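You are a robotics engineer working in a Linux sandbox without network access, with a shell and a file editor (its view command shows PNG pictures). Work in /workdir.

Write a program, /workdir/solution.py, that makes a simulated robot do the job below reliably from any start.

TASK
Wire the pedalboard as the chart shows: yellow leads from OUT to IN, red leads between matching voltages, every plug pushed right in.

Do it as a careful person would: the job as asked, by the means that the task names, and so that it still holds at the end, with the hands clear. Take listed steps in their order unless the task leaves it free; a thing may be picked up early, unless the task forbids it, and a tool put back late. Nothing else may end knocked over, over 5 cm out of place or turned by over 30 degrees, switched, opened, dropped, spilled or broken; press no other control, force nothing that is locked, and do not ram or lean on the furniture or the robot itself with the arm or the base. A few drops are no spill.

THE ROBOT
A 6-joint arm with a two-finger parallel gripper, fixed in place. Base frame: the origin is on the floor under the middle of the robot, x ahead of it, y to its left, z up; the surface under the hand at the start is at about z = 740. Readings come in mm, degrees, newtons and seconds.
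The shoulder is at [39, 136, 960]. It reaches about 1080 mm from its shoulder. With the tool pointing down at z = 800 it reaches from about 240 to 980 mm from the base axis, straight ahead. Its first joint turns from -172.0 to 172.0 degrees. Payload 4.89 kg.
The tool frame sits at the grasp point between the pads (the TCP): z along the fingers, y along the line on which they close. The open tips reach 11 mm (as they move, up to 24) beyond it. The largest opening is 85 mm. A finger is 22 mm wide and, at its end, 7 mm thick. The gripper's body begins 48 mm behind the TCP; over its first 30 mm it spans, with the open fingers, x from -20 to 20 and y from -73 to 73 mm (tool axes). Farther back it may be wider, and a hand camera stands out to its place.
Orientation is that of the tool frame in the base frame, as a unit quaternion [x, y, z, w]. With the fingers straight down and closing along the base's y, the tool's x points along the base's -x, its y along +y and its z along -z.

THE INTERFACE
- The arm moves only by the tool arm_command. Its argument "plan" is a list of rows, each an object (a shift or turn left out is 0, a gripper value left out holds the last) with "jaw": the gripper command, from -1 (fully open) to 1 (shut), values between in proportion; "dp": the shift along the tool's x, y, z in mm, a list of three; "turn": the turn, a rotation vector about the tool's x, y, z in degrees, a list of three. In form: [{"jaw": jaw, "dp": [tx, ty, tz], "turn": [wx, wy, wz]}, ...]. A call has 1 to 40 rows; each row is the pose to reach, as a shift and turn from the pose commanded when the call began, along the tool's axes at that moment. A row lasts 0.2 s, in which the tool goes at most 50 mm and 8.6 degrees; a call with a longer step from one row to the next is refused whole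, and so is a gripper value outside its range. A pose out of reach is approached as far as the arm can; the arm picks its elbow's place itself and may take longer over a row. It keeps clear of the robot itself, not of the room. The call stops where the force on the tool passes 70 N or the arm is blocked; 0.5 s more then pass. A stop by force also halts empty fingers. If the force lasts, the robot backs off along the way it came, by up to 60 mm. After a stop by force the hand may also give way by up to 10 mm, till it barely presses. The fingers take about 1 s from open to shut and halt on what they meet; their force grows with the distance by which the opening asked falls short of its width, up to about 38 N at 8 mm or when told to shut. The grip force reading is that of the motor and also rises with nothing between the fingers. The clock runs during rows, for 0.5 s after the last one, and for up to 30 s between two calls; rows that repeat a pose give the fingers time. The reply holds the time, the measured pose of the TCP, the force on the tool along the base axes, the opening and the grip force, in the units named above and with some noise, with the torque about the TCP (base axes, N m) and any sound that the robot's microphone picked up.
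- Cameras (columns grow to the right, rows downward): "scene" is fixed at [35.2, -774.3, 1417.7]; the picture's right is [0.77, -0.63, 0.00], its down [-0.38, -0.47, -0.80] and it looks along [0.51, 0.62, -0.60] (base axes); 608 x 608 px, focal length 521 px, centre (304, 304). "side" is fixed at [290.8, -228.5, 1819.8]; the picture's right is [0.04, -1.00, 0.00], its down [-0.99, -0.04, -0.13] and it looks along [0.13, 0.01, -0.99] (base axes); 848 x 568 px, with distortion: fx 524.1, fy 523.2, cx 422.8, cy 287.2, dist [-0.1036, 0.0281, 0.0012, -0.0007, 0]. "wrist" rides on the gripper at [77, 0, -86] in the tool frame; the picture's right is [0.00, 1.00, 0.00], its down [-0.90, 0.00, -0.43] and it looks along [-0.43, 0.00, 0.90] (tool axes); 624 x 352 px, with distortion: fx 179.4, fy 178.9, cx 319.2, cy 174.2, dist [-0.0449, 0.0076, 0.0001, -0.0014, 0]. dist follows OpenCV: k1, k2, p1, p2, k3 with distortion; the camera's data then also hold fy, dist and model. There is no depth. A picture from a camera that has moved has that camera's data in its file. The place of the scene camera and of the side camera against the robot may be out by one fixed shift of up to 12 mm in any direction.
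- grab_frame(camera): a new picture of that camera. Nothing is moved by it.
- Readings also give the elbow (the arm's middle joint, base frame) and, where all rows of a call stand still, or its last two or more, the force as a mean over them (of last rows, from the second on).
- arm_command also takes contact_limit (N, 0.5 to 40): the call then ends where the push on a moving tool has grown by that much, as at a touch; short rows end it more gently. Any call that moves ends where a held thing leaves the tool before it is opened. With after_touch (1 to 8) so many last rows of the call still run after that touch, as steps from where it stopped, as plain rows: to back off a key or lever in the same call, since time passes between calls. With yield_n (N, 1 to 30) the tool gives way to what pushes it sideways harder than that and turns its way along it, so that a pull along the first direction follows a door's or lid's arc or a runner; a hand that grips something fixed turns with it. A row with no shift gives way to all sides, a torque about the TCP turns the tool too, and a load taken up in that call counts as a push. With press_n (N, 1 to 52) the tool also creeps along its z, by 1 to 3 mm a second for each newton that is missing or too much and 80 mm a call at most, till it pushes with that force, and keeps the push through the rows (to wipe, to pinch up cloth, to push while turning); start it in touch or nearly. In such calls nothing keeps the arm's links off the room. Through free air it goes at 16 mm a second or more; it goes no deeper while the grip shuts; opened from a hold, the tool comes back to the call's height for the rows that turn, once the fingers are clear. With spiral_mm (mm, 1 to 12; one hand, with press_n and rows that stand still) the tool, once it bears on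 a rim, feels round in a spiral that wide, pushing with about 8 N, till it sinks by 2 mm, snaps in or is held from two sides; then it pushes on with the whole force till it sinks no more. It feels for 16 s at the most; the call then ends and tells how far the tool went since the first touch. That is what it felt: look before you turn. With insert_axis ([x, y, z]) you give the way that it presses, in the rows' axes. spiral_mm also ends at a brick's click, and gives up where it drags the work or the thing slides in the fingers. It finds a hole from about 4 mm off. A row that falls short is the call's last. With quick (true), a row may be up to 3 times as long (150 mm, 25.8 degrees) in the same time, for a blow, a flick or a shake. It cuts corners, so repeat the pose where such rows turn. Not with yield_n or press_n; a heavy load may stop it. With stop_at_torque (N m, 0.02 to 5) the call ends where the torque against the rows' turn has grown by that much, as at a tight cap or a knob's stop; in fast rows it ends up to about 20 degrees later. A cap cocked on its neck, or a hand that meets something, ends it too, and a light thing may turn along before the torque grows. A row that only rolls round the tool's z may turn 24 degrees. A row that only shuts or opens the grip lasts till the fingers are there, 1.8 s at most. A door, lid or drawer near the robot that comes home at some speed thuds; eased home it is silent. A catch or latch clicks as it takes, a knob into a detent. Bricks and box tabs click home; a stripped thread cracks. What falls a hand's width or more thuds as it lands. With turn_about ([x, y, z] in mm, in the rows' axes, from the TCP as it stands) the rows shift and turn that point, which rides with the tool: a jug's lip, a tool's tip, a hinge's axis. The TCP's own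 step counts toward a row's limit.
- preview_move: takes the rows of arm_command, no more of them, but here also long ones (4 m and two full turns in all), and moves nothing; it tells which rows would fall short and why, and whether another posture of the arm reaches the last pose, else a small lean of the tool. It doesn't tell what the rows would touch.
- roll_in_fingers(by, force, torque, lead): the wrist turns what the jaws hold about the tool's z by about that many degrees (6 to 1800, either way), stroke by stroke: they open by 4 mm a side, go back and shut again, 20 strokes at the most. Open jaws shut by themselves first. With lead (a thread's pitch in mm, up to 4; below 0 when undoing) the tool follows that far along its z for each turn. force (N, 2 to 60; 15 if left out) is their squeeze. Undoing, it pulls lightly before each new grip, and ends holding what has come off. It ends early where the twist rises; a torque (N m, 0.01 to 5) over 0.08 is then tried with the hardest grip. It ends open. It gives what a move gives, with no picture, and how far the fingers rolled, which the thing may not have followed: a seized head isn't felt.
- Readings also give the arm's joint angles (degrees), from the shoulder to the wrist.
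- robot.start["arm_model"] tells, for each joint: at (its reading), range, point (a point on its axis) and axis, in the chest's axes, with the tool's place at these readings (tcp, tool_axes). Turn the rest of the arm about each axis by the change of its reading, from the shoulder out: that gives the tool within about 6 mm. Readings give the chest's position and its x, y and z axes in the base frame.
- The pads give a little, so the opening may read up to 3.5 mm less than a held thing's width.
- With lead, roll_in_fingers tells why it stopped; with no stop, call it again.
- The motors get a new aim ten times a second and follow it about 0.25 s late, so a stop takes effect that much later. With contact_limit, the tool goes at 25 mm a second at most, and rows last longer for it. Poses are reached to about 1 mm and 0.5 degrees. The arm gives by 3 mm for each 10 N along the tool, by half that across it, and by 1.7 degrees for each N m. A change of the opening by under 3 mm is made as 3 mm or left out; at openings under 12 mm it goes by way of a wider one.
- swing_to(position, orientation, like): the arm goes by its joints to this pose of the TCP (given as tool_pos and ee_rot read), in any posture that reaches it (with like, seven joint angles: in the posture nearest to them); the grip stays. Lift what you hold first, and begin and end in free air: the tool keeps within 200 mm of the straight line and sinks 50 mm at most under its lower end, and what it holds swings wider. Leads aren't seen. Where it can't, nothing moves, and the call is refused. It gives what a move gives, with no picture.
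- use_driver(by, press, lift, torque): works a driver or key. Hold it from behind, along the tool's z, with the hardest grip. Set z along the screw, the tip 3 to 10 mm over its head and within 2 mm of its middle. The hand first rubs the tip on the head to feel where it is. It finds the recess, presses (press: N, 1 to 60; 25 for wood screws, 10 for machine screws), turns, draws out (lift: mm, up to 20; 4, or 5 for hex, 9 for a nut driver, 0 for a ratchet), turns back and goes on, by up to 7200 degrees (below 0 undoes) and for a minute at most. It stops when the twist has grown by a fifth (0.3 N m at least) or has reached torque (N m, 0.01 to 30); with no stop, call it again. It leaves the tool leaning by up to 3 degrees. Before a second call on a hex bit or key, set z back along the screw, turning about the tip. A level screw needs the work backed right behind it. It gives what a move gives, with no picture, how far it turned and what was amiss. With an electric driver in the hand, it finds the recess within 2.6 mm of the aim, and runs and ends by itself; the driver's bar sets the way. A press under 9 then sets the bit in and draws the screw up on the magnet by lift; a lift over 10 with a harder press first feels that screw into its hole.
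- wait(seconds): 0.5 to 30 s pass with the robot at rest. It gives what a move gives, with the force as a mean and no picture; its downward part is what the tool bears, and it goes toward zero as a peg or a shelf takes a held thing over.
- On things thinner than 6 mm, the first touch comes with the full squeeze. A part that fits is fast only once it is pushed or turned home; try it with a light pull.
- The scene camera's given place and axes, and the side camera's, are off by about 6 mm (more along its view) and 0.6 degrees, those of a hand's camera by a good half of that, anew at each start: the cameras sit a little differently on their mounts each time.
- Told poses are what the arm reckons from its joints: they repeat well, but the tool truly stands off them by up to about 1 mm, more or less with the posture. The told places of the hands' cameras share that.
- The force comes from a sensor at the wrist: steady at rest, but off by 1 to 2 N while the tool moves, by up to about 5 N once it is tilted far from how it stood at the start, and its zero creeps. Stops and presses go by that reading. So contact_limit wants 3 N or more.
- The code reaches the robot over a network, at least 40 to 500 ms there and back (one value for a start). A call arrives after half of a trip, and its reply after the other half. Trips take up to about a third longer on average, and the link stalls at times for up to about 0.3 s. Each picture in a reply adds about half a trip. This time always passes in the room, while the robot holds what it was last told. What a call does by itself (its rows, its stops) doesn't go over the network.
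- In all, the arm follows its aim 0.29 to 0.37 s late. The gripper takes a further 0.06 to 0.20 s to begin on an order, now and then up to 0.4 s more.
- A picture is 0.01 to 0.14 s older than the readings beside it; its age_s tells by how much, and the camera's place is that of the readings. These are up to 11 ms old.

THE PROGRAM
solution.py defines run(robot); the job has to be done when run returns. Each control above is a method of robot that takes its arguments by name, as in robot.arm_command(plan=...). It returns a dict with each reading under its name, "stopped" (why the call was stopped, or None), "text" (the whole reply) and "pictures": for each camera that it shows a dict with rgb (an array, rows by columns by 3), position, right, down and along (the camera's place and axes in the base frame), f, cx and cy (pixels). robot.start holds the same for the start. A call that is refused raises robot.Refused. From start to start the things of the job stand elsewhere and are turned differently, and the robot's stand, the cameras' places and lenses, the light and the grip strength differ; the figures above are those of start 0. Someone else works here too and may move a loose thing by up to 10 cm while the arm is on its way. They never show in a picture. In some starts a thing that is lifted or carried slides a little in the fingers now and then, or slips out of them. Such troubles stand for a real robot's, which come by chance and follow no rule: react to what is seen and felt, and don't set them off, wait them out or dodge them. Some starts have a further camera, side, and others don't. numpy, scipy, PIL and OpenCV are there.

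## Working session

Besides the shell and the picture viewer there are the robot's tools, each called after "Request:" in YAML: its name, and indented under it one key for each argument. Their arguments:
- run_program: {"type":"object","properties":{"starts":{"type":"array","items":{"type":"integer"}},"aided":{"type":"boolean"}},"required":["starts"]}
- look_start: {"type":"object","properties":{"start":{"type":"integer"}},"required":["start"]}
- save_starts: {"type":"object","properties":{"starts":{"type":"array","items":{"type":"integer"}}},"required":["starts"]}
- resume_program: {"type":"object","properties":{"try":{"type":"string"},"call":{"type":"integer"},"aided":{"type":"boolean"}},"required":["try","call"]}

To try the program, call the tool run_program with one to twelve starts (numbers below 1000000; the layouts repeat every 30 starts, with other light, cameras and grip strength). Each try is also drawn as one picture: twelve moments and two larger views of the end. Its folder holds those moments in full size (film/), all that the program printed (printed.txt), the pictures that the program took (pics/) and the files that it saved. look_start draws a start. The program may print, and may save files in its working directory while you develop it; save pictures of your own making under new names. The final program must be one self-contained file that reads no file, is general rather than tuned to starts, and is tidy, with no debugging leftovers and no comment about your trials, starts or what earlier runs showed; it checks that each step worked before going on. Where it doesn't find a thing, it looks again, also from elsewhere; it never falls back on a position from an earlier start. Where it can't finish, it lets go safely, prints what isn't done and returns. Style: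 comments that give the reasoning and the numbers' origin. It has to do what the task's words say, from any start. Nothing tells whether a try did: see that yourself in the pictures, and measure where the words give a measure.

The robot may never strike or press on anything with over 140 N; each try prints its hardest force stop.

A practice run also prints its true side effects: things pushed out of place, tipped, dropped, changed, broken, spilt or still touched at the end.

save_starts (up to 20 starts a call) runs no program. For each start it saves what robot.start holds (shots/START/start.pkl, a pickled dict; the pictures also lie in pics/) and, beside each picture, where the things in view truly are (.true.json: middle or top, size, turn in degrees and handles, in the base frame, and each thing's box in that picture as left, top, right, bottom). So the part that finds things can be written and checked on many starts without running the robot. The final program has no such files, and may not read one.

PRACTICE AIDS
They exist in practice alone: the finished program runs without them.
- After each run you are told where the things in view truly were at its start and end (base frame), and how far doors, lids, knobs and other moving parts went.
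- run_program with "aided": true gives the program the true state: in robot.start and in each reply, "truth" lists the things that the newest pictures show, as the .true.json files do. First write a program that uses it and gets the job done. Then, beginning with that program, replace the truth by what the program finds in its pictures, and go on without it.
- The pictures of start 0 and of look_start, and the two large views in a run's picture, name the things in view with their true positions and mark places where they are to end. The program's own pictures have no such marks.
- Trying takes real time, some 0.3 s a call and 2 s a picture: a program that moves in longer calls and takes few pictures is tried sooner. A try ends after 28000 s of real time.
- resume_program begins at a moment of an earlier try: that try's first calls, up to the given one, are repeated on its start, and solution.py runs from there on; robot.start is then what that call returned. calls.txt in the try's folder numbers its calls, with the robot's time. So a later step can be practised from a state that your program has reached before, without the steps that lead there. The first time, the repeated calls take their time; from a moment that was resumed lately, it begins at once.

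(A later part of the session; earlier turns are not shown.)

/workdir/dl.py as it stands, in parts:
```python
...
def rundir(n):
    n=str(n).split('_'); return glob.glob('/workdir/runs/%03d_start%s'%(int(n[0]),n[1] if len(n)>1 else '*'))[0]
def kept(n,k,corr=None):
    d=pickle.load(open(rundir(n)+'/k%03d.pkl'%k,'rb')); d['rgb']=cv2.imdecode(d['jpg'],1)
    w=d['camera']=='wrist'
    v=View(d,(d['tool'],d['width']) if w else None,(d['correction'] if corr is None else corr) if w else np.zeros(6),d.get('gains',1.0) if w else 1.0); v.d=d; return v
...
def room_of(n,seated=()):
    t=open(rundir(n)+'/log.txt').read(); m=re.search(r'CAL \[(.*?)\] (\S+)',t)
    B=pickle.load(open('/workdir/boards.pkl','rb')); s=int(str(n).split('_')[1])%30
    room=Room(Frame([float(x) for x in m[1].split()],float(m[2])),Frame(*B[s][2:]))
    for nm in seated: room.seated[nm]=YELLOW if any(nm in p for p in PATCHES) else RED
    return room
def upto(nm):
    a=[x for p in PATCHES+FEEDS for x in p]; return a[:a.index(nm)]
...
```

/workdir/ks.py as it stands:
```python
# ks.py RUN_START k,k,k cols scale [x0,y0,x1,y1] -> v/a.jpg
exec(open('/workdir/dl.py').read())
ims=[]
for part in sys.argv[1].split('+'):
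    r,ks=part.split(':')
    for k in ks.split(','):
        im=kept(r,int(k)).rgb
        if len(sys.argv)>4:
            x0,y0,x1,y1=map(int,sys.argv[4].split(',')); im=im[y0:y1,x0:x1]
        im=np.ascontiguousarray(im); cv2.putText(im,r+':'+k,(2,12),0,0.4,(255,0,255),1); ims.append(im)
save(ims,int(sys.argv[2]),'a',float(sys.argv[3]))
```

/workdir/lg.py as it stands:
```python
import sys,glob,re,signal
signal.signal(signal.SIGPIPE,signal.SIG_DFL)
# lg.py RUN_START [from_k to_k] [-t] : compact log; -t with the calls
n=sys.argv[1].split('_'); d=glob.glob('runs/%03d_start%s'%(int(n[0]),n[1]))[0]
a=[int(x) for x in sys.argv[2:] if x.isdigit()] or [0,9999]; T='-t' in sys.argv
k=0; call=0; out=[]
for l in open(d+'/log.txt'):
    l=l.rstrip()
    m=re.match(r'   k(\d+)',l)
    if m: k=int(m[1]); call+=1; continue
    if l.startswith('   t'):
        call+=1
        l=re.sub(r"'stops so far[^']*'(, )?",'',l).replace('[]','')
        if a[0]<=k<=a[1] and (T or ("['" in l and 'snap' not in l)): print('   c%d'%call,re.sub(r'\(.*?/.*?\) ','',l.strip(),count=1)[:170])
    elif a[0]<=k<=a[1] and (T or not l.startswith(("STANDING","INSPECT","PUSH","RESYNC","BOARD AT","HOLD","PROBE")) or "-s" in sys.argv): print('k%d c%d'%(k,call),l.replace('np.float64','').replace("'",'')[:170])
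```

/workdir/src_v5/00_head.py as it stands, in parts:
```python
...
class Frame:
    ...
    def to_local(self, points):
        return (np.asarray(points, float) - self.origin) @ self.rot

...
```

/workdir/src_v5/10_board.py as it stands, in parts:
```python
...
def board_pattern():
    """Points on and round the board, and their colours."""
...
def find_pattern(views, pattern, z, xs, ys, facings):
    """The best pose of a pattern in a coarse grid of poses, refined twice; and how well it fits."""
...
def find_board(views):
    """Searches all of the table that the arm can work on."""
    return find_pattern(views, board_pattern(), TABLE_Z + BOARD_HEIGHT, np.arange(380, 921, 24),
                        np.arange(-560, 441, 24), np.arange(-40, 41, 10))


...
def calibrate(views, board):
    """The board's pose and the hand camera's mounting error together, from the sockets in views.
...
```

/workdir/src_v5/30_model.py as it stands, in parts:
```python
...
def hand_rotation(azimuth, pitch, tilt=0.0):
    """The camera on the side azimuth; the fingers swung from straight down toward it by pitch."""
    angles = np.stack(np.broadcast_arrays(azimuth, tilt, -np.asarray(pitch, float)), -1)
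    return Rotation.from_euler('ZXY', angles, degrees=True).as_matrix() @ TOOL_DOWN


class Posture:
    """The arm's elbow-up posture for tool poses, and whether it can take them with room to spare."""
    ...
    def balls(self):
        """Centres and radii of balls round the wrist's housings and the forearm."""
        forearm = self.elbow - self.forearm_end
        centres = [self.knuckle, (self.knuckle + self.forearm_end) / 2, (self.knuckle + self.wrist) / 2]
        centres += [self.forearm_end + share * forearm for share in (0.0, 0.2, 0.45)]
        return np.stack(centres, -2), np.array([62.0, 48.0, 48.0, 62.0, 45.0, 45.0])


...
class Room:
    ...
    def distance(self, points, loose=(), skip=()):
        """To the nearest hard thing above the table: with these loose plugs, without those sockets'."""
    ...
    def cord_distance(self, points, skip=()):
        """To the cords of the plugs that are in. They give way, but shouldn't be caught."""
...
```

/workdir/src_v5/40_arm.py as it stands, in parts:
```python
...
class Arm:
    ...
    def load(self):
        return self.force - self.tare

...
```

```bash
cd /workdir && python3 lg.py 22_46 -s | grep -n -B22 -A8 'not home' | cut -c1-170 | head -50
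```

```text
183-k73 c326 FELT 2.7
184-k74 c329 STANDING TREMOLO DC 0 -4.375 0.2 0.92
185-k74 c331 PRESS 7.5
186-k74 c332 PUSH 0.0 [-0.4  1.1  8.1] False
187-k74 c333 PUSH 0.0 [-0.4  1.  16. ] False
188-k74 c334 PUSH 0.7 [ 0.1  0.4 23.2] False
189-k74 c335 PUSH 1.2 [ 0.1  1.7 30.5] False
190-k74 c336 PUSH 1.5 [-0.   2.2 38.5] False
191-k74 c337 PUSH 1.8 [ 0.   2.  44.9] False
192-k74 c338 PUSH 1.9 [-2.4  1.8 53.3] False
193-k74 c339 FELT 2.6
194-k75 c342 STANDING TREMOLO DC 0 -4.375 0.2 0.92
195-k75 c344 PRESS 7.5
196-k75 c345 PUSH 0.0 [-0.4  1.6 10. ] False
197-k75 c346 PUSH 0.1 [-0.1  1.4 17.8] False
198-k75 c347 PUSH 0.6 [-0.1  0.6 24.4] False
199-k75 c348 PUSH 1.2 [ 0.2  1.4 32. ] False
200-k75 c349 PUSH 2.2 [ 0.6  2.4 37.3] False
201-k75 c350 PUSH 2.3 [-2.1  3.7 45.5] False
202-k75 c351 PUSH 2.5 [-1.7  3.  53.4] False
203-k75 c352 FELT 2.5
204-k76 c355 STANDING TREMOLO DC 0 -4.125 0.9 0.76
205:k76 c356 SETBACK (15V, TREMOLO DC) the plug is not home in TREMOLO DC
206-k79 c364 BOARD AT [-0.1 -0.1  0. ] -0.11 9 [ 4.1 -5.3  0. ]
207-k80 c367 STANDING TREMOLO DC 0 -4.375 0.6 0.83
208-k80 c367 GRASP 20.4 [176. -36.  -0.] 36.0 True
209-k80 c369 SETBACK (15V, TREMOLO DC) something is in the way
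210-k81 c371 RESYNC [-0.2  0.1  0.2]
211-k83 c376 BOARD AT [ 0.  -0.3  0. ] -0.06 9 [ 4.  -5.1  0. ]
212-k84 c379 STANDING TREMOLO DC 0 -4.375 0.4 0.86
213-k84 c379 GRASP 20.4 [176. -36.  -0.] 36.0 True
```

```bash
cd /workdir && python3 lg.py 22_46 66 73 -s | cut -c1-170 | head -40; python3 ks.py 22_46:71,72,73,76,77,80 2 1; cp v/a.jpg v/b.jpg;  python3 ks.py 22_74:1,2,3,4 2 1
```

```text
k66 c279 STANDING 15V 0 -2.875 -0.2 1.04
k66 c281 PRESS 8.0
k66 c282 PUSH 0.0 [-1.2  1.1  8.4] False
k66 c283 PUSH -0.1 [-1.3  1.  16.8] False
k66 c284 PUSH 3.7 [-0.2  1.7 17.9] True
k66 c285 FELT 0.6
k67 c288 STANDING 15V 0 0.375 -0.3 1.05
k68 c292 SCAN red -220 223 [(-234 227 -59.5 az51 el0 q0.99)]
k69 c294 FIT 2 (-235 227 -60.2 az52 el1 q1.02)
k70 c296 FIT 3 (-235 227 -60.2 az52 el1 q1.02)
k70 c296 GRASP 7.3 [47. 35.  0.] 55.0 True
k71 c307 HOLD 1.125
k71 c309 PROBE 0 0 1.8 [-0.1  0.4 -3.8] [-1.8  0.7  6.5]
k71 c310 PUSH 1.8 [ 0.2  0.1 13.6] False
k71 c311 PUSH 2.3 [-0.2  2.4 17. ] False
k72 c313 HOLD 0.125
k73 c316 STANDING TREMOLO DC 0 -4.375 0.0 0.93
k73 c318 PRESS 7.5
k73 c319 PUSH 0.1 [1.4 1.3 9.8] False
k73 c320 PUSH 0.9 [ 1.   0.3 17.2] False
k73 c321 PUSH 1.9 [ 1.1  1.  24.4] False
k73 c322 PUSH 2.0 [ 0.3  1.3 32. ] False
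k73 c323 PUSH 2.3 [ 0.6  0.7 38.5] False
k73 c324 PUSH 2.6 [-0.1  0.9 46.6] False
k73 c325 PUSH 2.6 [-1.7  2.5 55.4] False
k73 c326 FELT 2.7
(1056, 1248, 3)
(704, 1248, 3)
```

View /workdir/v/b.jpg

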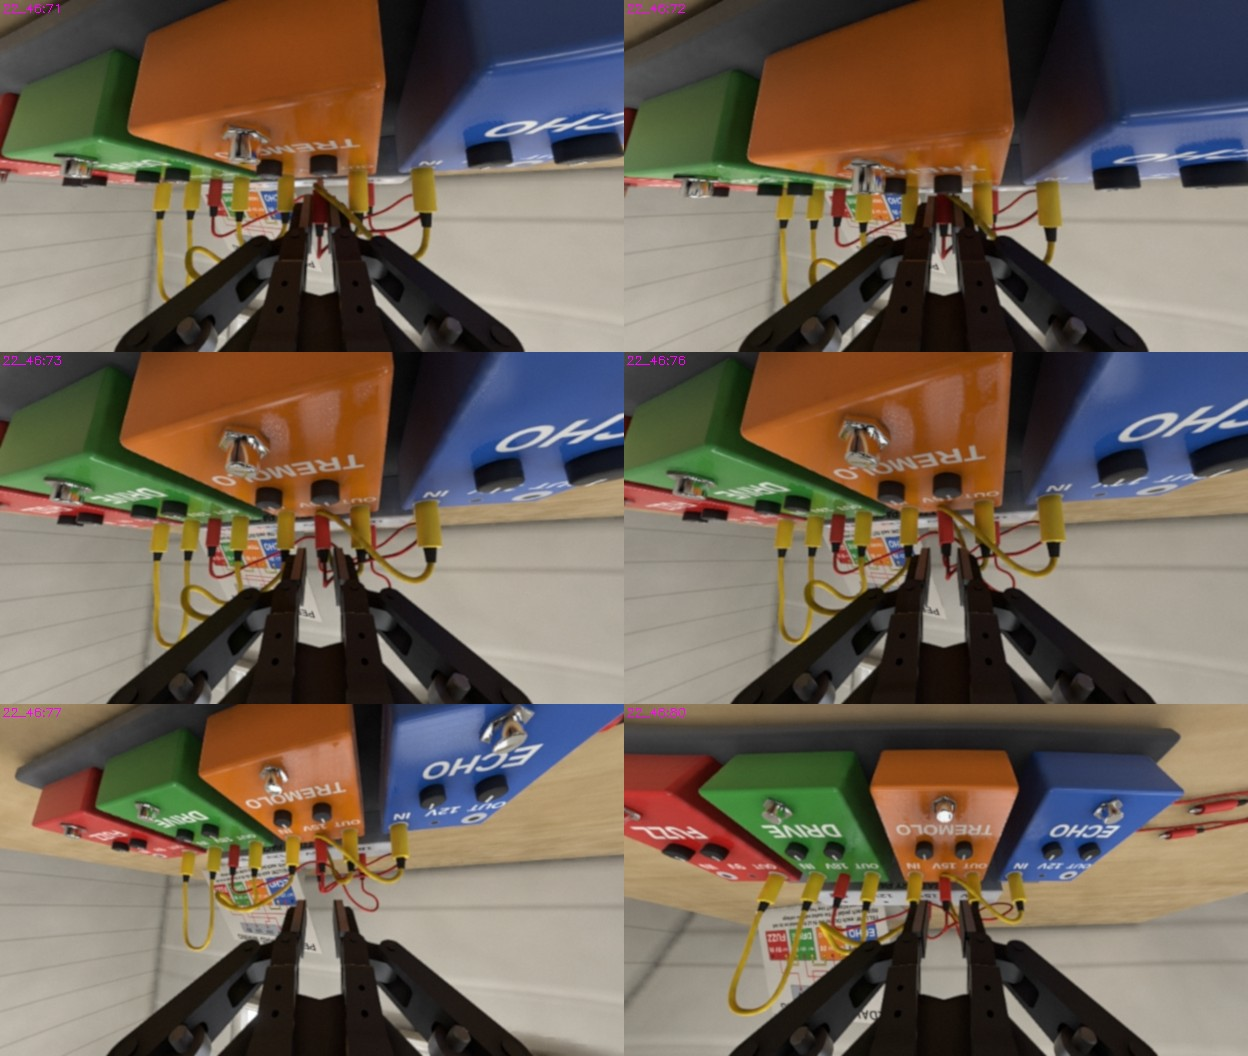

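View /workdir/v/a.jpg

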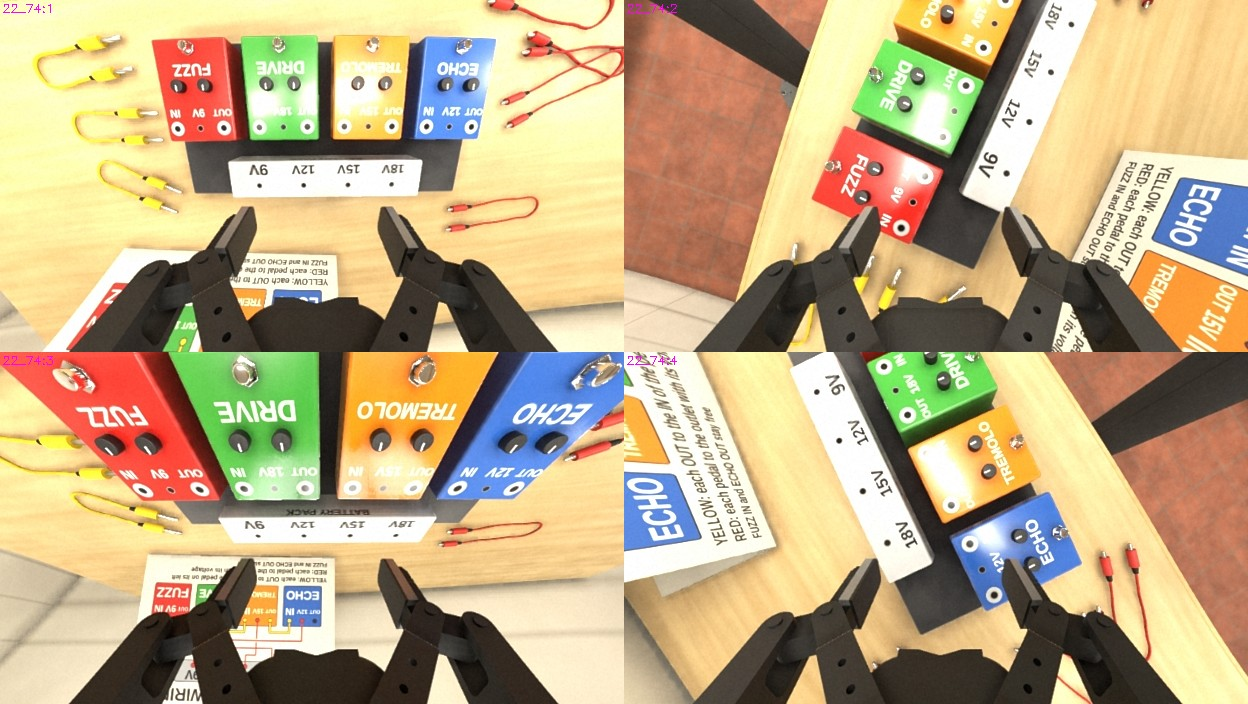

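```bash
cd /workdir && cat > t23.py <<'EOF'
exec(open('dl.py').read())
B=pickle.load(open('boards.pkl','rb')); print(B[14])
vs=[kept('22_74',k,np.zeros(6)) for k in (1,2,3,4)]
import os
print(os.listdir(rundir('22_74')), os.listdir(rundir('22_74')+'/pics')[:12])
for ks in ((5,6),(11,12)):
    b,q=find_board([kept('22_74',k,np.zeros(6)) for k in ks]); print(b.origin,b.facing,q)
x,y,z=b.origin
span=np.arange(-48,49,12.)
r,q=find_pattern(vs,board_pattern(),z,x+span,y+span,b.facing+span/6); print(r.origin,r.facing,q)
c=calibrate(vs,r); print(c[0].origin,c[0].facing,c[1:])
EOF
python3 t23.py; python3 ks.py 22_74:5,11 2 1
```

```text
(array([ 764.        , -138.66666667,  805.        ]), -6.666666666666667, array([ 986., -348.,  740.]), -8.88888888888889)
['k006.pkl', 'log.txt', 'film', 'k011.pkl', 'calls.txt', 'solution.py', 'k005.pkl', 'k004.pkl', 'k008.pkl', 'k015.pkl', 'k009.pkl', 'k007.pkl', 'k016.pkl', 'printed.txt', 'k014.pkl', 'k017.pkl', 'k003.pkl', 'k002.pkl', 'k018.pkl', 'k012.pkl', 'pics', 'k010.pkl', 'k001.pkl', 'k013.pkl', 'film.png'] ['015_scene.json', '029_wrist.png', '007_wrist.png', '032_wrist.json', '040_wrist.png', '005_wrist.json', '020_wrist.png', '000_scene.png', '044_wrist.json', '037_wrist.json', '030_scene.json', '010_wrist.png']
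[ 753.33333333 -149.33333333  805.5       ] -7.777777777777777 0.9559206366539001
[ 750.66666667 -141.33333333  805.5       ] -6.666666666666666 0.9377673268318176
[ 770.66666667 -157.33333333  805.5       ] -7.111111111111111 0.8612385988235474
[ 765.24592947 -151.93040574  805.78521299] -6.939057500206313 (array([ 1.33497133, -1.62507483, -2.96235935,  0.05140518,  0.23554625,
       -0.20966678]), 54, np.float64(0.11686172507587855))
(352, 1248, 3)
```

```bash
cd /workdir && python3 lg.py 22_46 4 66 | cut -c1-150 | grep -v FIT | head -60; python3 ks.py 22_46:64,65,67,68 2 1
```

```text
k4 c8 CAL [666.  -61.2 806.2] -4.0 [ 0.  -2.  -7.8  0.1  0.   0. ] 53 0.13
k5 c10 SCAN yellow 340 -40 [(340 -86 -58.5 az117 el0 q0.98), (321 -48 -58.5 az117 el0 q0.97), (333 37 -58.5 az103 el0 q0.97), (330 138 -58.5 az122 el0
k6 c12 SCAN yellow 340 130 [(332 37 -58.5 az103 el0 q1.00), (329 138 -58.5 az123 el0 q0.99), (319 -49 -58.5 az118 el0 q0.97), (323 78 -58.5 az102 el0 
k8 c16 GRASP 11.6 [113.  54.   0.] 36.0 True err [ 1.3 -0.3  0.7] at [329. -90. -59.] tilt 90
k9 c21 PARTNER [-32.  10. -46.] (-145 9 114.0 az281 el-81 q1.01) err [-1.2  0.7 -1.7] at [-142.    9.  106.] tilt 10
k10 c23 PARTNER [-32.   2. -44.] (-132 -5 62.2 az300 el-83 q1.00) err [ 0.5 -2.1  0.5] at [-131.   -2.   52.] tilt 11
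k11 c25 PARTNER [-32.   3. -44.] (-134 -2 59.4 az296 el-82 q1.00) err [ 0.4 -1.3  0.7] at [-133.   -0.   49.] tilt 11
k12 c27 PARTNER [-32.   1. -32.] (-133 -3 37.5 az298 el-85 q1.04) err [ 0.6 -1.4 -0.3] at [-132.   -1.   28.] tilt 7
k15 c45 GRASP 21.6 [176. -36.  -0.] 36.0 True err [0.  1.  0.1] at [-128.   -1.   26.] tilt 1
k17 c59 PRESS 7.5
k17 c65 FELT 1.0
k19 c71 SCAN yellow 323 75 [(332 37 -58.5 az103 el0 q1.01), (323 78 -58.5 az103 el0 q0.99), (307 173 -58.5 az122 el0 q0.90), (330 138 -58.5 az122 el0 
k21 c75 GRASP 10.7 [98. 48.  0.] 42.0 True err [ 1.7 -0.7  0.7] at [320.  35. -59.] tilt 90
k22 c80 PARTNER [-31.   8. -44.] (-38 6 114.2 az280 el-80 q1.01) err [-0.5 -0.7 -0.4] at [-36.   7. 105.] tilt 10
k23 c82 PARTNER [-30.   3. -43.] (-28 -2 60.2 az293 el-79 q1.00) err [ 0.9 -0.4 -0.4] at [-27.  -1.  51.] tilt 11
k24 c84 PARTNER [-31.   3. -44.] (-31 -3 59.1 az293 el-80 q1.00) err [ 0.4  0.8 -0.5] at [-30.  -3.  50.] tilt 10
k25 c86 PARTNER [-30.   5. -32.] (-31 -1 35.7 az294 el-80 q1.01) err [ 0.2  2.2 -2. ] at [-29.  -2.  28.] tilt 10
k28 c103 GRASP 21.6 [176. -36.  -0.] 36.0 True err [ 0.4  0.7 -0.2] at [-23.  -1.  26.] tilt 1
k30 c120 SCAN yellow 320 130 [(329 138 -58.5 az123 el0 q0.99), (307 173 -58.5 az123 el0 q0.95)]
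k32 c124 GRASP 8.8 [299.  35.  -0.] 125.0 False err [ 1.1 -0.6  0.7] at [319. 132. -59.] tilt 90
k32 c130 PUT (381 89 -57.0 az30 el0 q1.00)
k33 c135 SCAN yellow 344 131 [(382 88 -58.5 az27 el0 q1.01), (447 103 -58.5 az8 el0 q1.01)]
k35 c139 GRASP 11.6 [23. 54.  0.] 36.0 True err [ 0.6 -0.8  0.7] at [376.  98. -59.] tilt 90
k36 c144 PARTNER [-26.  10. -43.] (71 8 116.7 az282 el-79 q1.00) err [ 0.5 -0.8 -0.9] at [ 72.   9. 108.] tilt 11
k37 c146 PARTNER [-30.   5. -44.] (72 -4 58.5 az294 el-79 q0.97) err [-0.5  0.8 -1.1] at [74. -4. 50.] tilt 11
k38 c148 PARTNER [-31.   7. -47.] (74 -2 56.9 az296 el-78 q0.98) err [-0.2  2.6 -1.7] at [76. -4. 49.] tilt 11
k39 c150 PARTNER [-31.   8. -49.] (75 -3 57.0 az293 el-78 q0.97) err [ 0.1  2.  -1.5] at [76. -4. 49.] tilt 11
k40 c152 PARTNER [-30.   5. -34.] (76 -5 38.3 az294 el-80 q0.97) err [ 0.8 -1.8  0.7] at [77. -3. 28.] tilt 11
k43 c167 PRESS 7.5
k43 c172 FELT 2.1
k45 c178 GRASP 21.6 [176. -36.  -0.] 36.0 True err [ 0.7  0.4 -0.4] at [82. -0. 26.] tilt 1
k47 c192 PRESS 7.5
k47 c198 FELT 0.9
k49 c204 SCAN red -340 -40 [(-268 -50 -59.5 az266 el0 q0.99), (-265 -9 -59.5 az266 el0 q0.98), (-347 -44 -59.5 az287 el0 q0.89), (-358 -6 -59.5 az285 
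k50 c206 SCAN red -340 130 [(-265 -8 -59.5 az266 el0 q1.04), (-196 149 -59.5 az300 el0 q1.02), (-218 184 -59.5 az301 el0 q0.96), (-194 235 -59.5 az293
k52 c210 GRASP 10.1 [287.  54.  -0.] 36.0 True
k52 c213 LAY (-322 139 -59.5 az75 el0 q1.00)
k55 c229 SCAN red -322 139 [(-197 148 -59.5 az301 el0 q1.05), (-216 179 -59.5 az302 el0 q1.04), (-268 -50 -59.5 az265 el0 q1.01), (-335 140 -59.5 az74
k57 c233 GRASP 8.3 [70. 42.  0.] 48.0 True
   c235 t375 4r {'contact_limit': 8.0} p [823.9, 250.0, 767.3] F [0.3, -0.8, 1.3] w 23.5 e0.8/0.20 ['the forearm leant on something, up to 7 N']
   c236 t377 2r  p [823.8, 249.9, 766.7] F [0.3, -0.6, 1.6] w 11.5 e0.5/0.20 ['the forearm leant on something, up to 7 N']
   c237 t380 4r {'contact_limit': 7.0} p [819.5, 235.9, 826.2] F [0.2, -0.9, 1.1] w 11.5 e0.5/0.20 ['the forearm leant on something, up to 6 N']
k60 c257 SCAN red -291 23 [(-268 -50 -59.5 az266 el0 q1.00), (-265 -9 -59.5 az266 el0 q0.97), (-196 148 -59.5 az301 el0 q0.96), (-358 -5 -59.5 az283 e
k61 c259 SCAN red -340 -40 [(-268 -50 -59.5 az266 el0 q0.99), (-265 -9 -59.5 az266 el0 q0.96), (-347 -44 -59.5 az287 el0 q0.89), (-358 -5 -59.5 az285 
k63 c264 GRASP 17.2 [297.  48.  -0.] 42.0 True
k63 c267 LAY (-220 223 -59.5 az52 el0 q1.00)
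k66 c281 PRESS 8.0
k66 c285 FELT 0.6
(704, 1248, 3)
```

View /workdir/v/a.jpg

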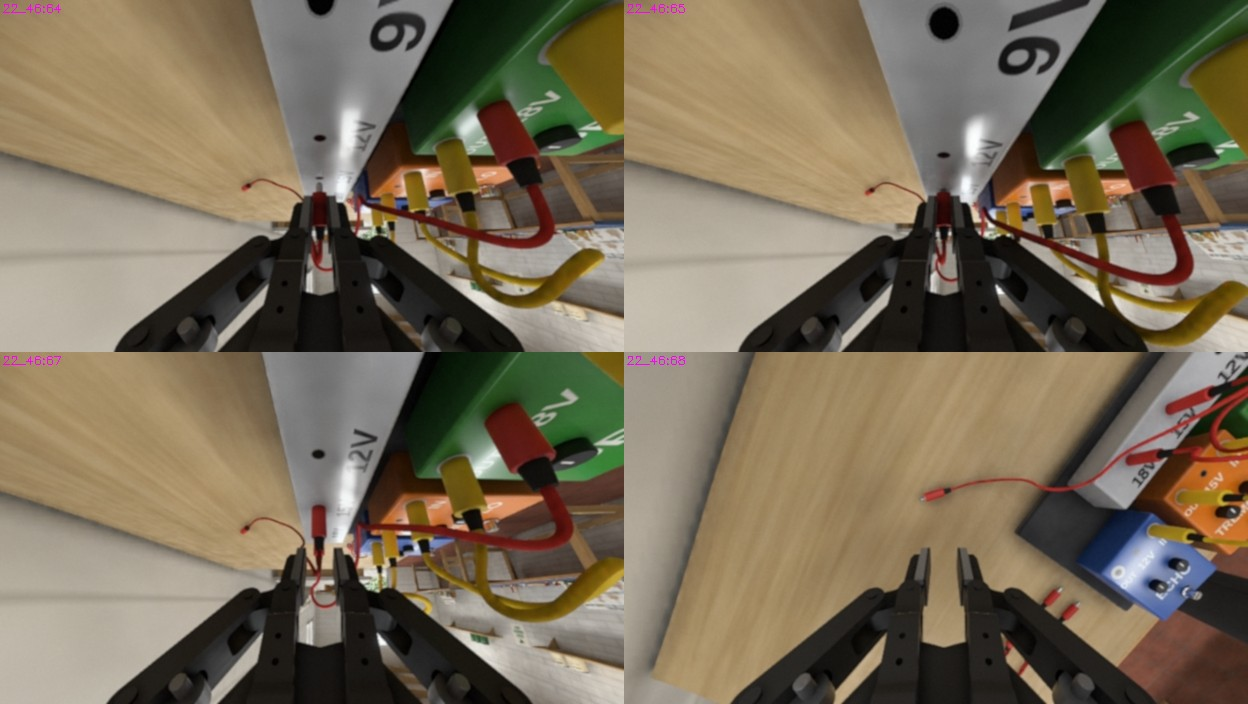

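```bash
cd /workdir && ls runs/022_start46/film | tr '\n' ' '; for d in runs/021_start* runs/022_start*; do echo -n "$(basename $d): "; grep -o "the [a-z' ]* leant on [a-z ]*, up to [0-9]* N" $d/log.txt | sed 's/ leant on something, up to//; s/the //' | tr '\n' ';' | cut -c1-150; echo; done
```

```text
00_0s.png 01_46s.png 02_91s.png 03_133s.png 04_216s.png 05_305s.png 06_475s.png 07_660s.png 08_817s.png 09_959s.png 10_1181s.png 11_1363s.png 021_start31: forearm 5 N;forearm 4 N;

021_start33: forearm 4 N;forearm 7 N;forearm 6 N;forearm 4 N;

021_start34: 
021_start35: forearm 6 N;forearm 5 N;forearm 4 N;forearm 34 N;forearm 34 N;forearm 27 N;

021_start36: forearm 4 N;forearm 12 N;forearm 11 N;forearm 7 N;forearm 10 N;forearm 10 N;forearm 7 N;

021_start37: forearm 5 N;forearm 4 N;forearm 8 N;forearm 7 N;forearm 4 N;

021_start38: forearm 6 N;forearm 12 N;forearm 5 N;forearm 13 N;forearm 13 N;forearm 9 N;forearm 7 N;forearm 17 N;forearm 15 N;forearm 14 N;

021_start39: forearm 5 N;forearm 9 N;forearm 7 N;forearm 5 N;

021_start40: forearm 4 N;

021_start42: 
021_start44: 
021_start45: 
022_start46: forearm 7 N;forearm 7 N;forearm 6 N;forearm 5 N;forearm 5 N;forearm 4 N;

022_start47: 
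022_start48: forearm 4 N;forearm 5 N;

022_start49: forearm 10 N;forearm 10 N;forearm 7 N;forearm 5 N;forearm 19 N;forearm 7 N;forearm 5 N;

022_start50: 
022_start51: forearm 5 N;forearm 4 N;forearm 6 N;forearm 5 N;forearm 12 N;forearm 68 N;forearm 68 N;forearm 52 N;

022_start52: forearm 7 N;forearm 6 N;forearm 5 N;forearm 4 N;forearm 4 N;forearm 7 N;forearm 6 N;

022_start53: forearm 6 N;forearm 5 N;forearm 20 N;forearm 20 N;forearm 19 N;

022_start54: forearm 4 N;forearm 18 N;forearm 5 N;

022_start65: forearm 5 N;forearm 5 N;forearm 4 N;forearm 16 N;forearm 17 N;forearm 12 N;

022_start67: forearm 14 N;forearm 15 N;forearm 11 N;

022_start74: 
```

View /workdir/runs/022_start46/film.png

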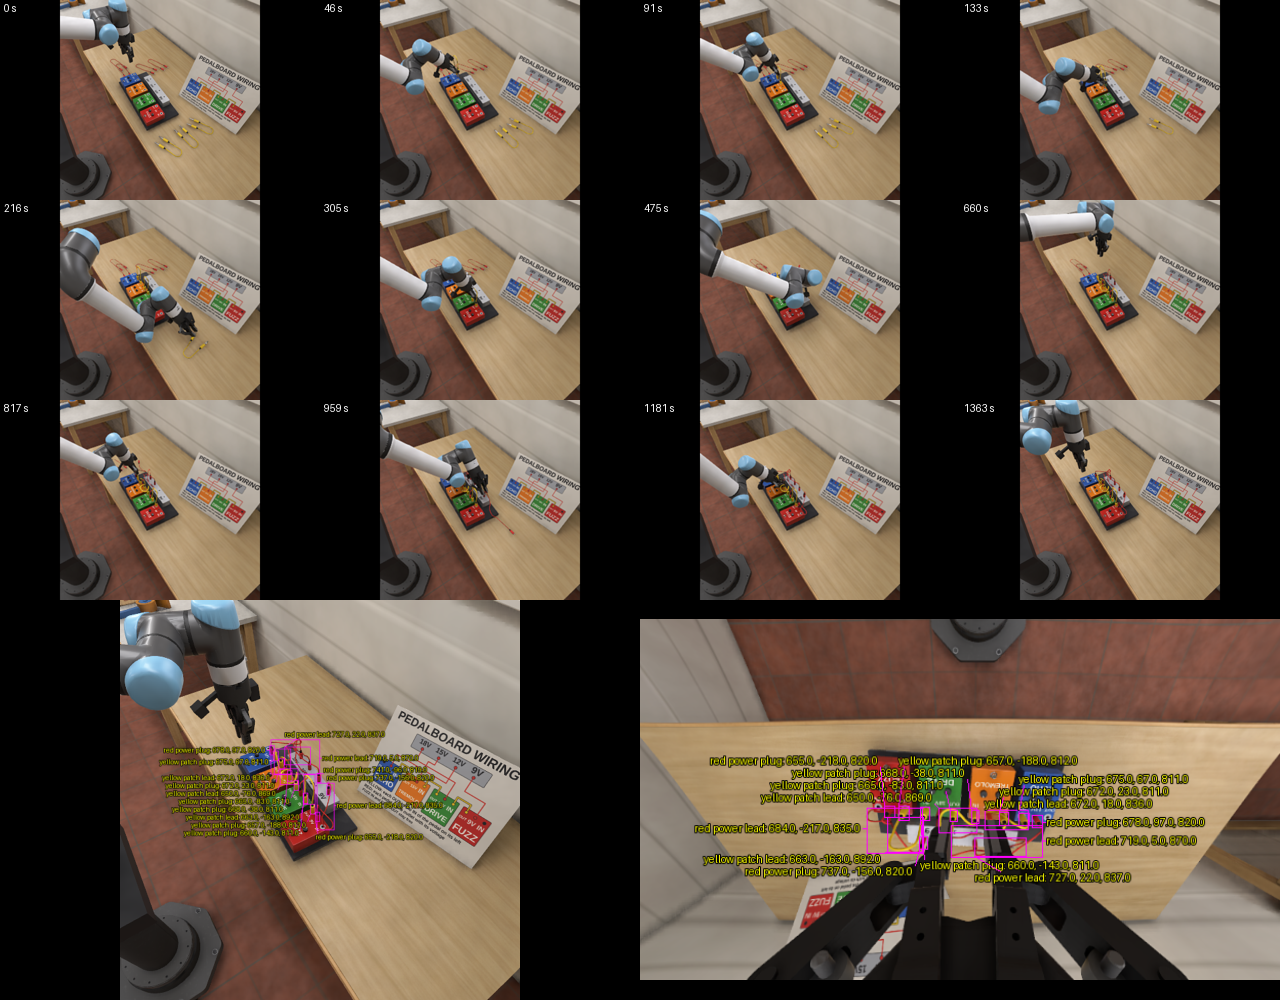

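```bash
cd /workdir && head -c 900 runs/022_start51/calls.txt; echo; python3 lg.py 22_51 | grep -B3 -A2 '68 N' | cut -c1-190 | head -20; ls runs/022_start51/pics | head -3; cat runs/022_start51/pics/000_wrist.json | head -c 600
```

```text
1 3.6 s arm_command
2 4.0 s grab_frame
3 7.2 s arm_command
4 7.5 s grab_frame
5 11.2 s arm_command
6 11.6 s grab_frame
7 15.2 s arm_command
8 15.6 s grab_frame
9 19.4 s arm_command
10 19.7 s grab_frame
11 22.2 s arm_command
12 22.5 s grab_frame
13 26.2 s arm_command
14 26.5 s grab_frame
15 31.6 s arm_command
16 31.9 s grab_frame
17 33.5 s arm_command
18 35.2 s arm_command
19 36.9 s arm_command
20 44.5 s arm_command
21 44.8 s grab_frame
22 48.8 s arm_command
23 49.1 s grab_frame
24 52.9 s arm_command
25 53.2 s grab_frame
26 55.4 s arm_command
27 55.7 s grab_frame
28 60.1 s arm_command
29 60.4 s grab_frame
30 62.1 s arm_command
31 63.4 s arm_command
32 65.0 s arm_command
33 66.5 s arm_command
34 68.3 s arm_command
35 69.8 s arm_command
36 71.2 s arm_command
37 71.5 s grab_frame
38 73.8 s arm_command
39 75.3 s arm_command
40 75.5 s grab_frame
41 77.8 s arm_command
42 79.5 s arm_command
43 8
k84 c349 FIT 3 (-366 109 -60.2 az73 el-1 q1.04)
k84 c349 GRASP 4.9 [64. 42.  0.] 48.0 True err [-0.5  0.3  0.2] at [-365.  109.  -60.] tilt 90
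   c350 t685 2r  p [739.9, 281.2, 782.1] F [0.6, 1.6, 2.0] w 24.3 e1.3/0.32 ['the forearm leant on something, up to 12 N']
   c351 t688 5r {'contact_limit': 8.0} p [739.3, 282.4, 767.7] F [-0.5, 1.2, 2.2] w 24.3 e1.8/0.41 ['the forearm leant on something, up to 68 N']
   c352 t690 2r  p [739.7, 282.0, 767.2] F [-0.4, 1.2, 1.3] w 12.0 e1.3/0.39 ['the forearm leant on something, up to 68 N']
   c353 t694 4r {'contact_limit': 7.0} p [730.2, 269.7, 826.6] F [-0.2, 1.0, 0.1] w 12.0 e0.6/0.28 ['the forearm leant on something, up to 52 N']
k87 c371 PRESS 7.5
000_scene.json
000_scene.png
000_side.json
{"position": [289.1, -255.0, 1170.3], "right": [-0.001, 1.0, -0.0036], "down": [0.9032, 0.0025, 0.4292], "along": [0.4292, -0.0028, -0.9032], "f": 179.4, "cx": 319.2, "cy": 174.2, "fy": 178.9, "dist": [-0.0449, 0.0076, 0.0001, -0.0014, 0], "model": "radial", "age_s": 0.047}
```

```bash
cd /workdir && for r in 21_35 21_36 21_38 22_49 22_53 22_54 22_65 22_67; do echo "== $r"; python3 lg.py $r | awk '/GRASP|LAY|SCAN|BOARD|PUT/{last=$0} /leant/{ if (last!=prev) print substr(last,1,70); prev=last; sub(/F \[.*w /,"w "); sub(/the forearm leant on something, up to/,""); print substr($0,1,110)}' | grep -E -B1 '[0-9][0-9] N' | grep -v '^--'; done
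```

```text
== 21_35
k136 c484 GRASP 11.1 [69. 42.  0.] 48.0 True err [0.3 0.  1.2] at [-36
   c486 t956 4r {'contact_limit': 8.0} p [807.6, 328.1, 768.2] w 24.4 e0.8/0.25 [' 34 N']
   c487 t958 2r  p [807.5, 327.5, 767.8] w 11.9 e0.8/0.22 [' 34 N']
   c488 t962 4r {'contact_limit': 7.0} p [799.5, 315.5, 827.5] w 11.9 e1.0/0.27 [' 27 N']
== 21_36
   c510 t955 2r  p [847.1, 140.8, 781.5] w 23.8 e0.4/0.35 [' 4 N']
   c511 t957 5r {'contact_limit': 8.0} p [846.9, 141.0, 767.1] w 23.8 e0.8/0.36 [' 12 N']
   c512 t958 2r  p [846.8, 140.9, 767.1] w 11.9 e0.9/0.36 [' 11 N']
k146 c576 GRASP 8.3 [43. 42.  0.] 48.0 True err [ 0.3 -0.8  0.4] at [-
   c578 t1106 4r {'contact_limit': 8.0} p [896.0, -131.7, 767.0] w 24.4 e0.7/0.26 [' 10 N']
   c579 t1107 2r  p [895.8, -131.6, 767.0] w 11.6 e0.8/0.26 [' 10 N']
== 21_38
   c233 t404 2r  p [778.1, 335.1, 780.8] w 23.4 e1.3/0.29 [' 6 N']
   c234 t406 5r {'contact_limit': 8.0} p [778.1, 334.9, 765.0] w 23.4 e0.8/0.29 [' 12 N']
k69 c282 GRASP 8.3 [76. 42.  0.] 48.0 True err [ 0.3 -1.  -0.2] at [-2
   c284 t527 5r {'contact_limit': 8.0} p [826.1, 269.8, 766.6] w 23.4 e1.1/0.26 [' 13 N']
   c285 t528 2r  p [825.8, 269.8, 766.6] w 11.5 e1.3/0.26 [' 13 N']
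k94 c402 GRASP 8.3 [63. 42.  0.] 48.0 True
   c404 t819 4r {'contact_limit': 8.0} p [885.8, 130.8, 766.4] w 23.4 e0.9/0.25 [' 17 N']
   c405 t820 2r  p [885.5, 131.0, 766.0] w 11.9 e0.5/0.25 [' 15 N']
   c406 t824 4r {'contact_limit': 7.0} p [878.8, 117.7, 825.8] w 11.9 e0.4/0.25 [' 14 N']
== 22_49
k69 c275 GRASP 8.3 [72. 42.  0.] 48.0 True
   c277 t468 5r {'contact_limit': 8.0} p [744.0, 278.2, 766.7] w 23.5 e0.6/0.18 [' 10 N']
   c278 t470 2r  p [743.9, 278.1, 766.8] w 11.5 e0.7/0.18 [' 10 N']
   c328 t582 2r  p [702.8, 360.4, 781.9] w 24.4 e0.7/0.21 [' 5 N']
   c329 t584 5r {'contact_limit': 8.0} p [702.5, 360.2, 766.8] w 24.4 e0.6/0.21 [' 19 N']
== 22_53
k85 c362 GRASP 10.7 [69. 42.  0.] 48.0 True err [ 0.7 -0.   0. ] at [-
   c364 t772 5r {'contact_limit': 8.0} p [762.6, 328.2, 767.9] w 24.0 e1.4/0.27 [' 20 N']
   c365 t774 2r  p [762.4, 328.1, 767.3] w 12.0 e1.1/0.39 [' 20 N']
   c366 t777 4r {'contact_limit': 7.0} p [753.9, 316.2, 827.1] w 12.0 e0.5/0.27 [' 19 N']
== 22_54
   c357 t648 2r  p [820.6, 148.1, 781.0] w 24.1 e0.7/0.39 [' 4 N']
   c358 t650 4r {'contact_limit': 8.0} p [819.8, 148.1, 765.3] w 24.1 e0.5/0.24 [' 18 N']
== 22_65
   c422 t724 2r  p [805.5, 328.9, 782.6] w 24.4 e0.9/0.32 [' 4 N']
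   c423 t725 5r {'contact_limit': 8.0} p [805.8, 328.2, 768.3] w 24.4 e1.6/0.32 [' 16 N']
   c424 t727 2r  p [805.2, 328.3, 767.4] w 11.7 e0.6/0.19 [' 17 N']
   c425 t730 4r {'contact_limit': 7.0} p [796.8, 315.9, 826.7] w 11.7 e0.2/0.27 [' 12 N']
== 22_67
k88 c307 GRASP 6.0 [29. 35.  0.] 55.0 True
   c309 t550 5r {'contact_limit': 8.0} p [835.7, 118.6, 767.3] w 23.7 e0.3/0.14 [' 14 N']
   c310 t552 2r  p [835.4, 118.6, 767.2] w 12.0 e0.2/0.14 [' 15 N']
   c311 t555 4r {'contact_limit': 7.0} p [826.5, 106.1, 826.8] w 12.0 e0.5/0.17 [' 11 N']
```

```bash
cd /workdir && cat > t24.py <<'EOF'
exec(open('dl.py').read())
log=lambda *a:None
rows=[]
for d in sorted(glob.glob('runs/021_start*')+glob.glob('runs/022_start*')):
    run='%d_%s'%(int(d[5:8]),d.split('start')[1])
    if run=='22_74': continue
    L=open(d+'/log.txt').read().split('\n'); room=room_of(run,upto('18V'))
    for i,l in enumerate(L):
        m=re.match(r'GRASP (\S+) \[(.*?)\] (\S+)',l)
        if m and i>100:
            ang=[float(x) for x in m[2].split()]
            T=[x for x in L[i+1:i+8] if "'contact_limit': 8.0" in x]
            if not T: continue
            p=np.array(eval(re.search(r' p (\[.*?\])',T[0])[1])); f=re.search(r'up to (\d+) N',T[0]); f=int(f[1]) if f else 0
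            loc=room.board.to_local(p)
            if loc[2]>-20 or loc[0]>100 and loc[1]<120: continue
            rot=hand_rotation(*ang); c,r=Posture(p,rot).balls()
            hard=room.distance(c)-r; soft=room.cord_distance(c)-r; k=np.argmin(soft)
            rows.append((soft.min(),hard.min(),f,run,loc.round(),ang,k,room.board.to_local(c[k]).round()))
rows.sort(key=lambda r:r[0])
for r in rows[:70:2]: print('%.0f %.0f F%d'%r[:3],*r[3:])
print(len(rows),[(round(r[0]),r[2]) for r in rows if r[2]])
EOF
python3 t24.py
```

```text
-67 14 F10 22_49 [-260.  155.  -39.] [72.0, 42.0, 0.0] 0 [-117.   -1.  115.]
-65 16 F6 22_51 [-324.   89.  -40.] [83.0, 48.0, 0.0] 3 [-11.   3. 118.]
-61 21 F13 21_38 [-256.  158.  -39.] [76.0, 42.0, 0.0] 0 [-115.    7.  122.]
-59 12 F7 21_33 [-248.  184.  -39.] [62.0, 42.0, 0.0] 3 [  3.  -9. 113.]
-57 15 F10 21_36 [-109.  217.  -39.] [43.0, 42.0, 0.0] 3 [111. -11. 114.]
-56 12 F0 21_37 [-248.  180.  -40.] [67.0, 48.0, 0.0] 0 [-117.   12.  113.]
-54 19 F9 21_39 [-248.  183.  -40.] [62.0, 42.0, 0.0] 0 [-128.   14.  120.]
-53 22 F0 22_47 [-124.  189.  -41.] [66.0, 48.0, 0.0] 0 [-17.  15. 122.]
-53 22 F0 21_34 [-245.  189.  -39.] [61.0, 42.0, 0.0] 0 [-135.   14.  123.]
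-52 13 F5 21_37 [-289.  198.  -39.] [56.0, 42.0, 0.0] 1 [-117.   -2.  109.]
-52 33 F0 22_51 [-118.  203.  -39.] [49.0, 35.0, 0.0] 3 [109.  13. 132.]
-51 30 F0 21_35 [-260.  158.  -38.] [62.0, 35.0, 0.0] 0 [-120.   15.  131.]
-51 15 F7 22_46 [-321.  136.  -39.] [70.0, 42.0, 0.0] 3 [-37.  -3. 115.]
-50 25 F0 22_52 [-124.  190.  -40.] [62.0, 42.0, 0.0] 0 [-16.  18. 125.]
-50 21 F4 21_33 [-324.  121.  -40.] [83.0, 48.0, 0.0] 3 [-32. -17. 121.]
-49 13 F5 21_31 [-114.  206.  -40.] [68.0, 48.0, 0.0] 0 [-10.  19. 112.]
-48 11 F12 21_38 [-325.  116.  -40.] [86.0, 48.0, 0.0] 3 [-27. -20. 111.]
-47 27 F4 22_48 [-253.  218.  -38.] [54.0, 35.0, 0.0] 3 [-32.  20. 126.]
-45 30 F0 22_54 [-316.  152.  -40.] [76.0, 42.0, 0.0] 1 [-113.   -1.  128.]
-44 39 F0 21_45 [-246.  169.  -40.] [71.0, 42.0, 0.0] 0 [-131.   17.  139.]
-43 26 F0 21_34 [-107.  221.  -40.] [53.0, 42.0, 0.0] 1 [ 31.   4. 125.]
-42 32 F0 21_39 [-326.   89.  -42.] [91.0, 54.0, 0.0] 0 [-150.    2.  132.]
-42 17 F0 22_50 [-308.  176.  -41.] [76.0, 48.0, 0.0] 1 [-113.  -12.  108.]
-41 25 F0 22_51 [-244.  192.  -39.] [50.0, 35.0, 0.0] 0 [-122.   27.  123.]
-40 30 F0 21_31 [-286.  224.  -39.] [63.0, 35.0, 0.0] 3 [-67.  24. 128.]
-39 8 F68 22_51 [-353.  106.  -38.] [64.0, 42.0, 0.0] 3 [-58. -14. 105.]
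-38 32 F0 22_49 [-307.  170.  -39.] [67.0, 35.0, 0.0] 1 [-116.   16.  128.]
-37 30 F0 21_45 [-324.  119.  -42.] [85.0, 54.0, 0.0] 1 [-100.  -17.  126.]
-36 30 F0 22_53 [-242.  194.  -39.] [57.0, 35.0, 0.0] 0 [-119.   32.  126.]
-35 27 F0 21_38 [-204.  232.  -38.] [54.0, 35.0, 0.0] 3 [ 16.  33. 123.]
-35 23 F0 21_35 [320. 147. -39.] [281.0, 35.0, -0.0] 0 [157.  16. 119.]
-33 51 F0 22_67 [-271.  191.  -37.] [55.0, 29.0, 0.0] 3 [-70.   2. 152.]
-30 18 F7 21_38 [-339.  121.  -40.] [75.0, 42.0, 0.0] 3 [-61. -32. 111.]
-29 12 F5 22_46 [-352.  108.  -38.] [63.0, 42.0, 0.0] 3 [-69. -38. 103.]
-27 22 F4 22_52 [-344.  114.  -39.] [72.0, 42.0, 0.0] 3 [-66. -38. 114.]
202 [(-67, 10), (-66, 14), (-65, 6), (-64, 5), (-61, 13), (-61, 4), (-59, 7), (-58, 8), (-57, 10), (-56, 17), (-54, 9), (-54, 18), (-52, 5), (-51, 6), (-51, 7), (-50, 6), (-50, 4), (-50, 4), (-49, 5), (-48, 12), (-47, 7), (-47, 4), (-39, 68), (-38, 16), (-37, 20), (-36, 34), (-35, 19), (-30, 7), (-29, 5), (-28, 12), (-27, 4)]
```

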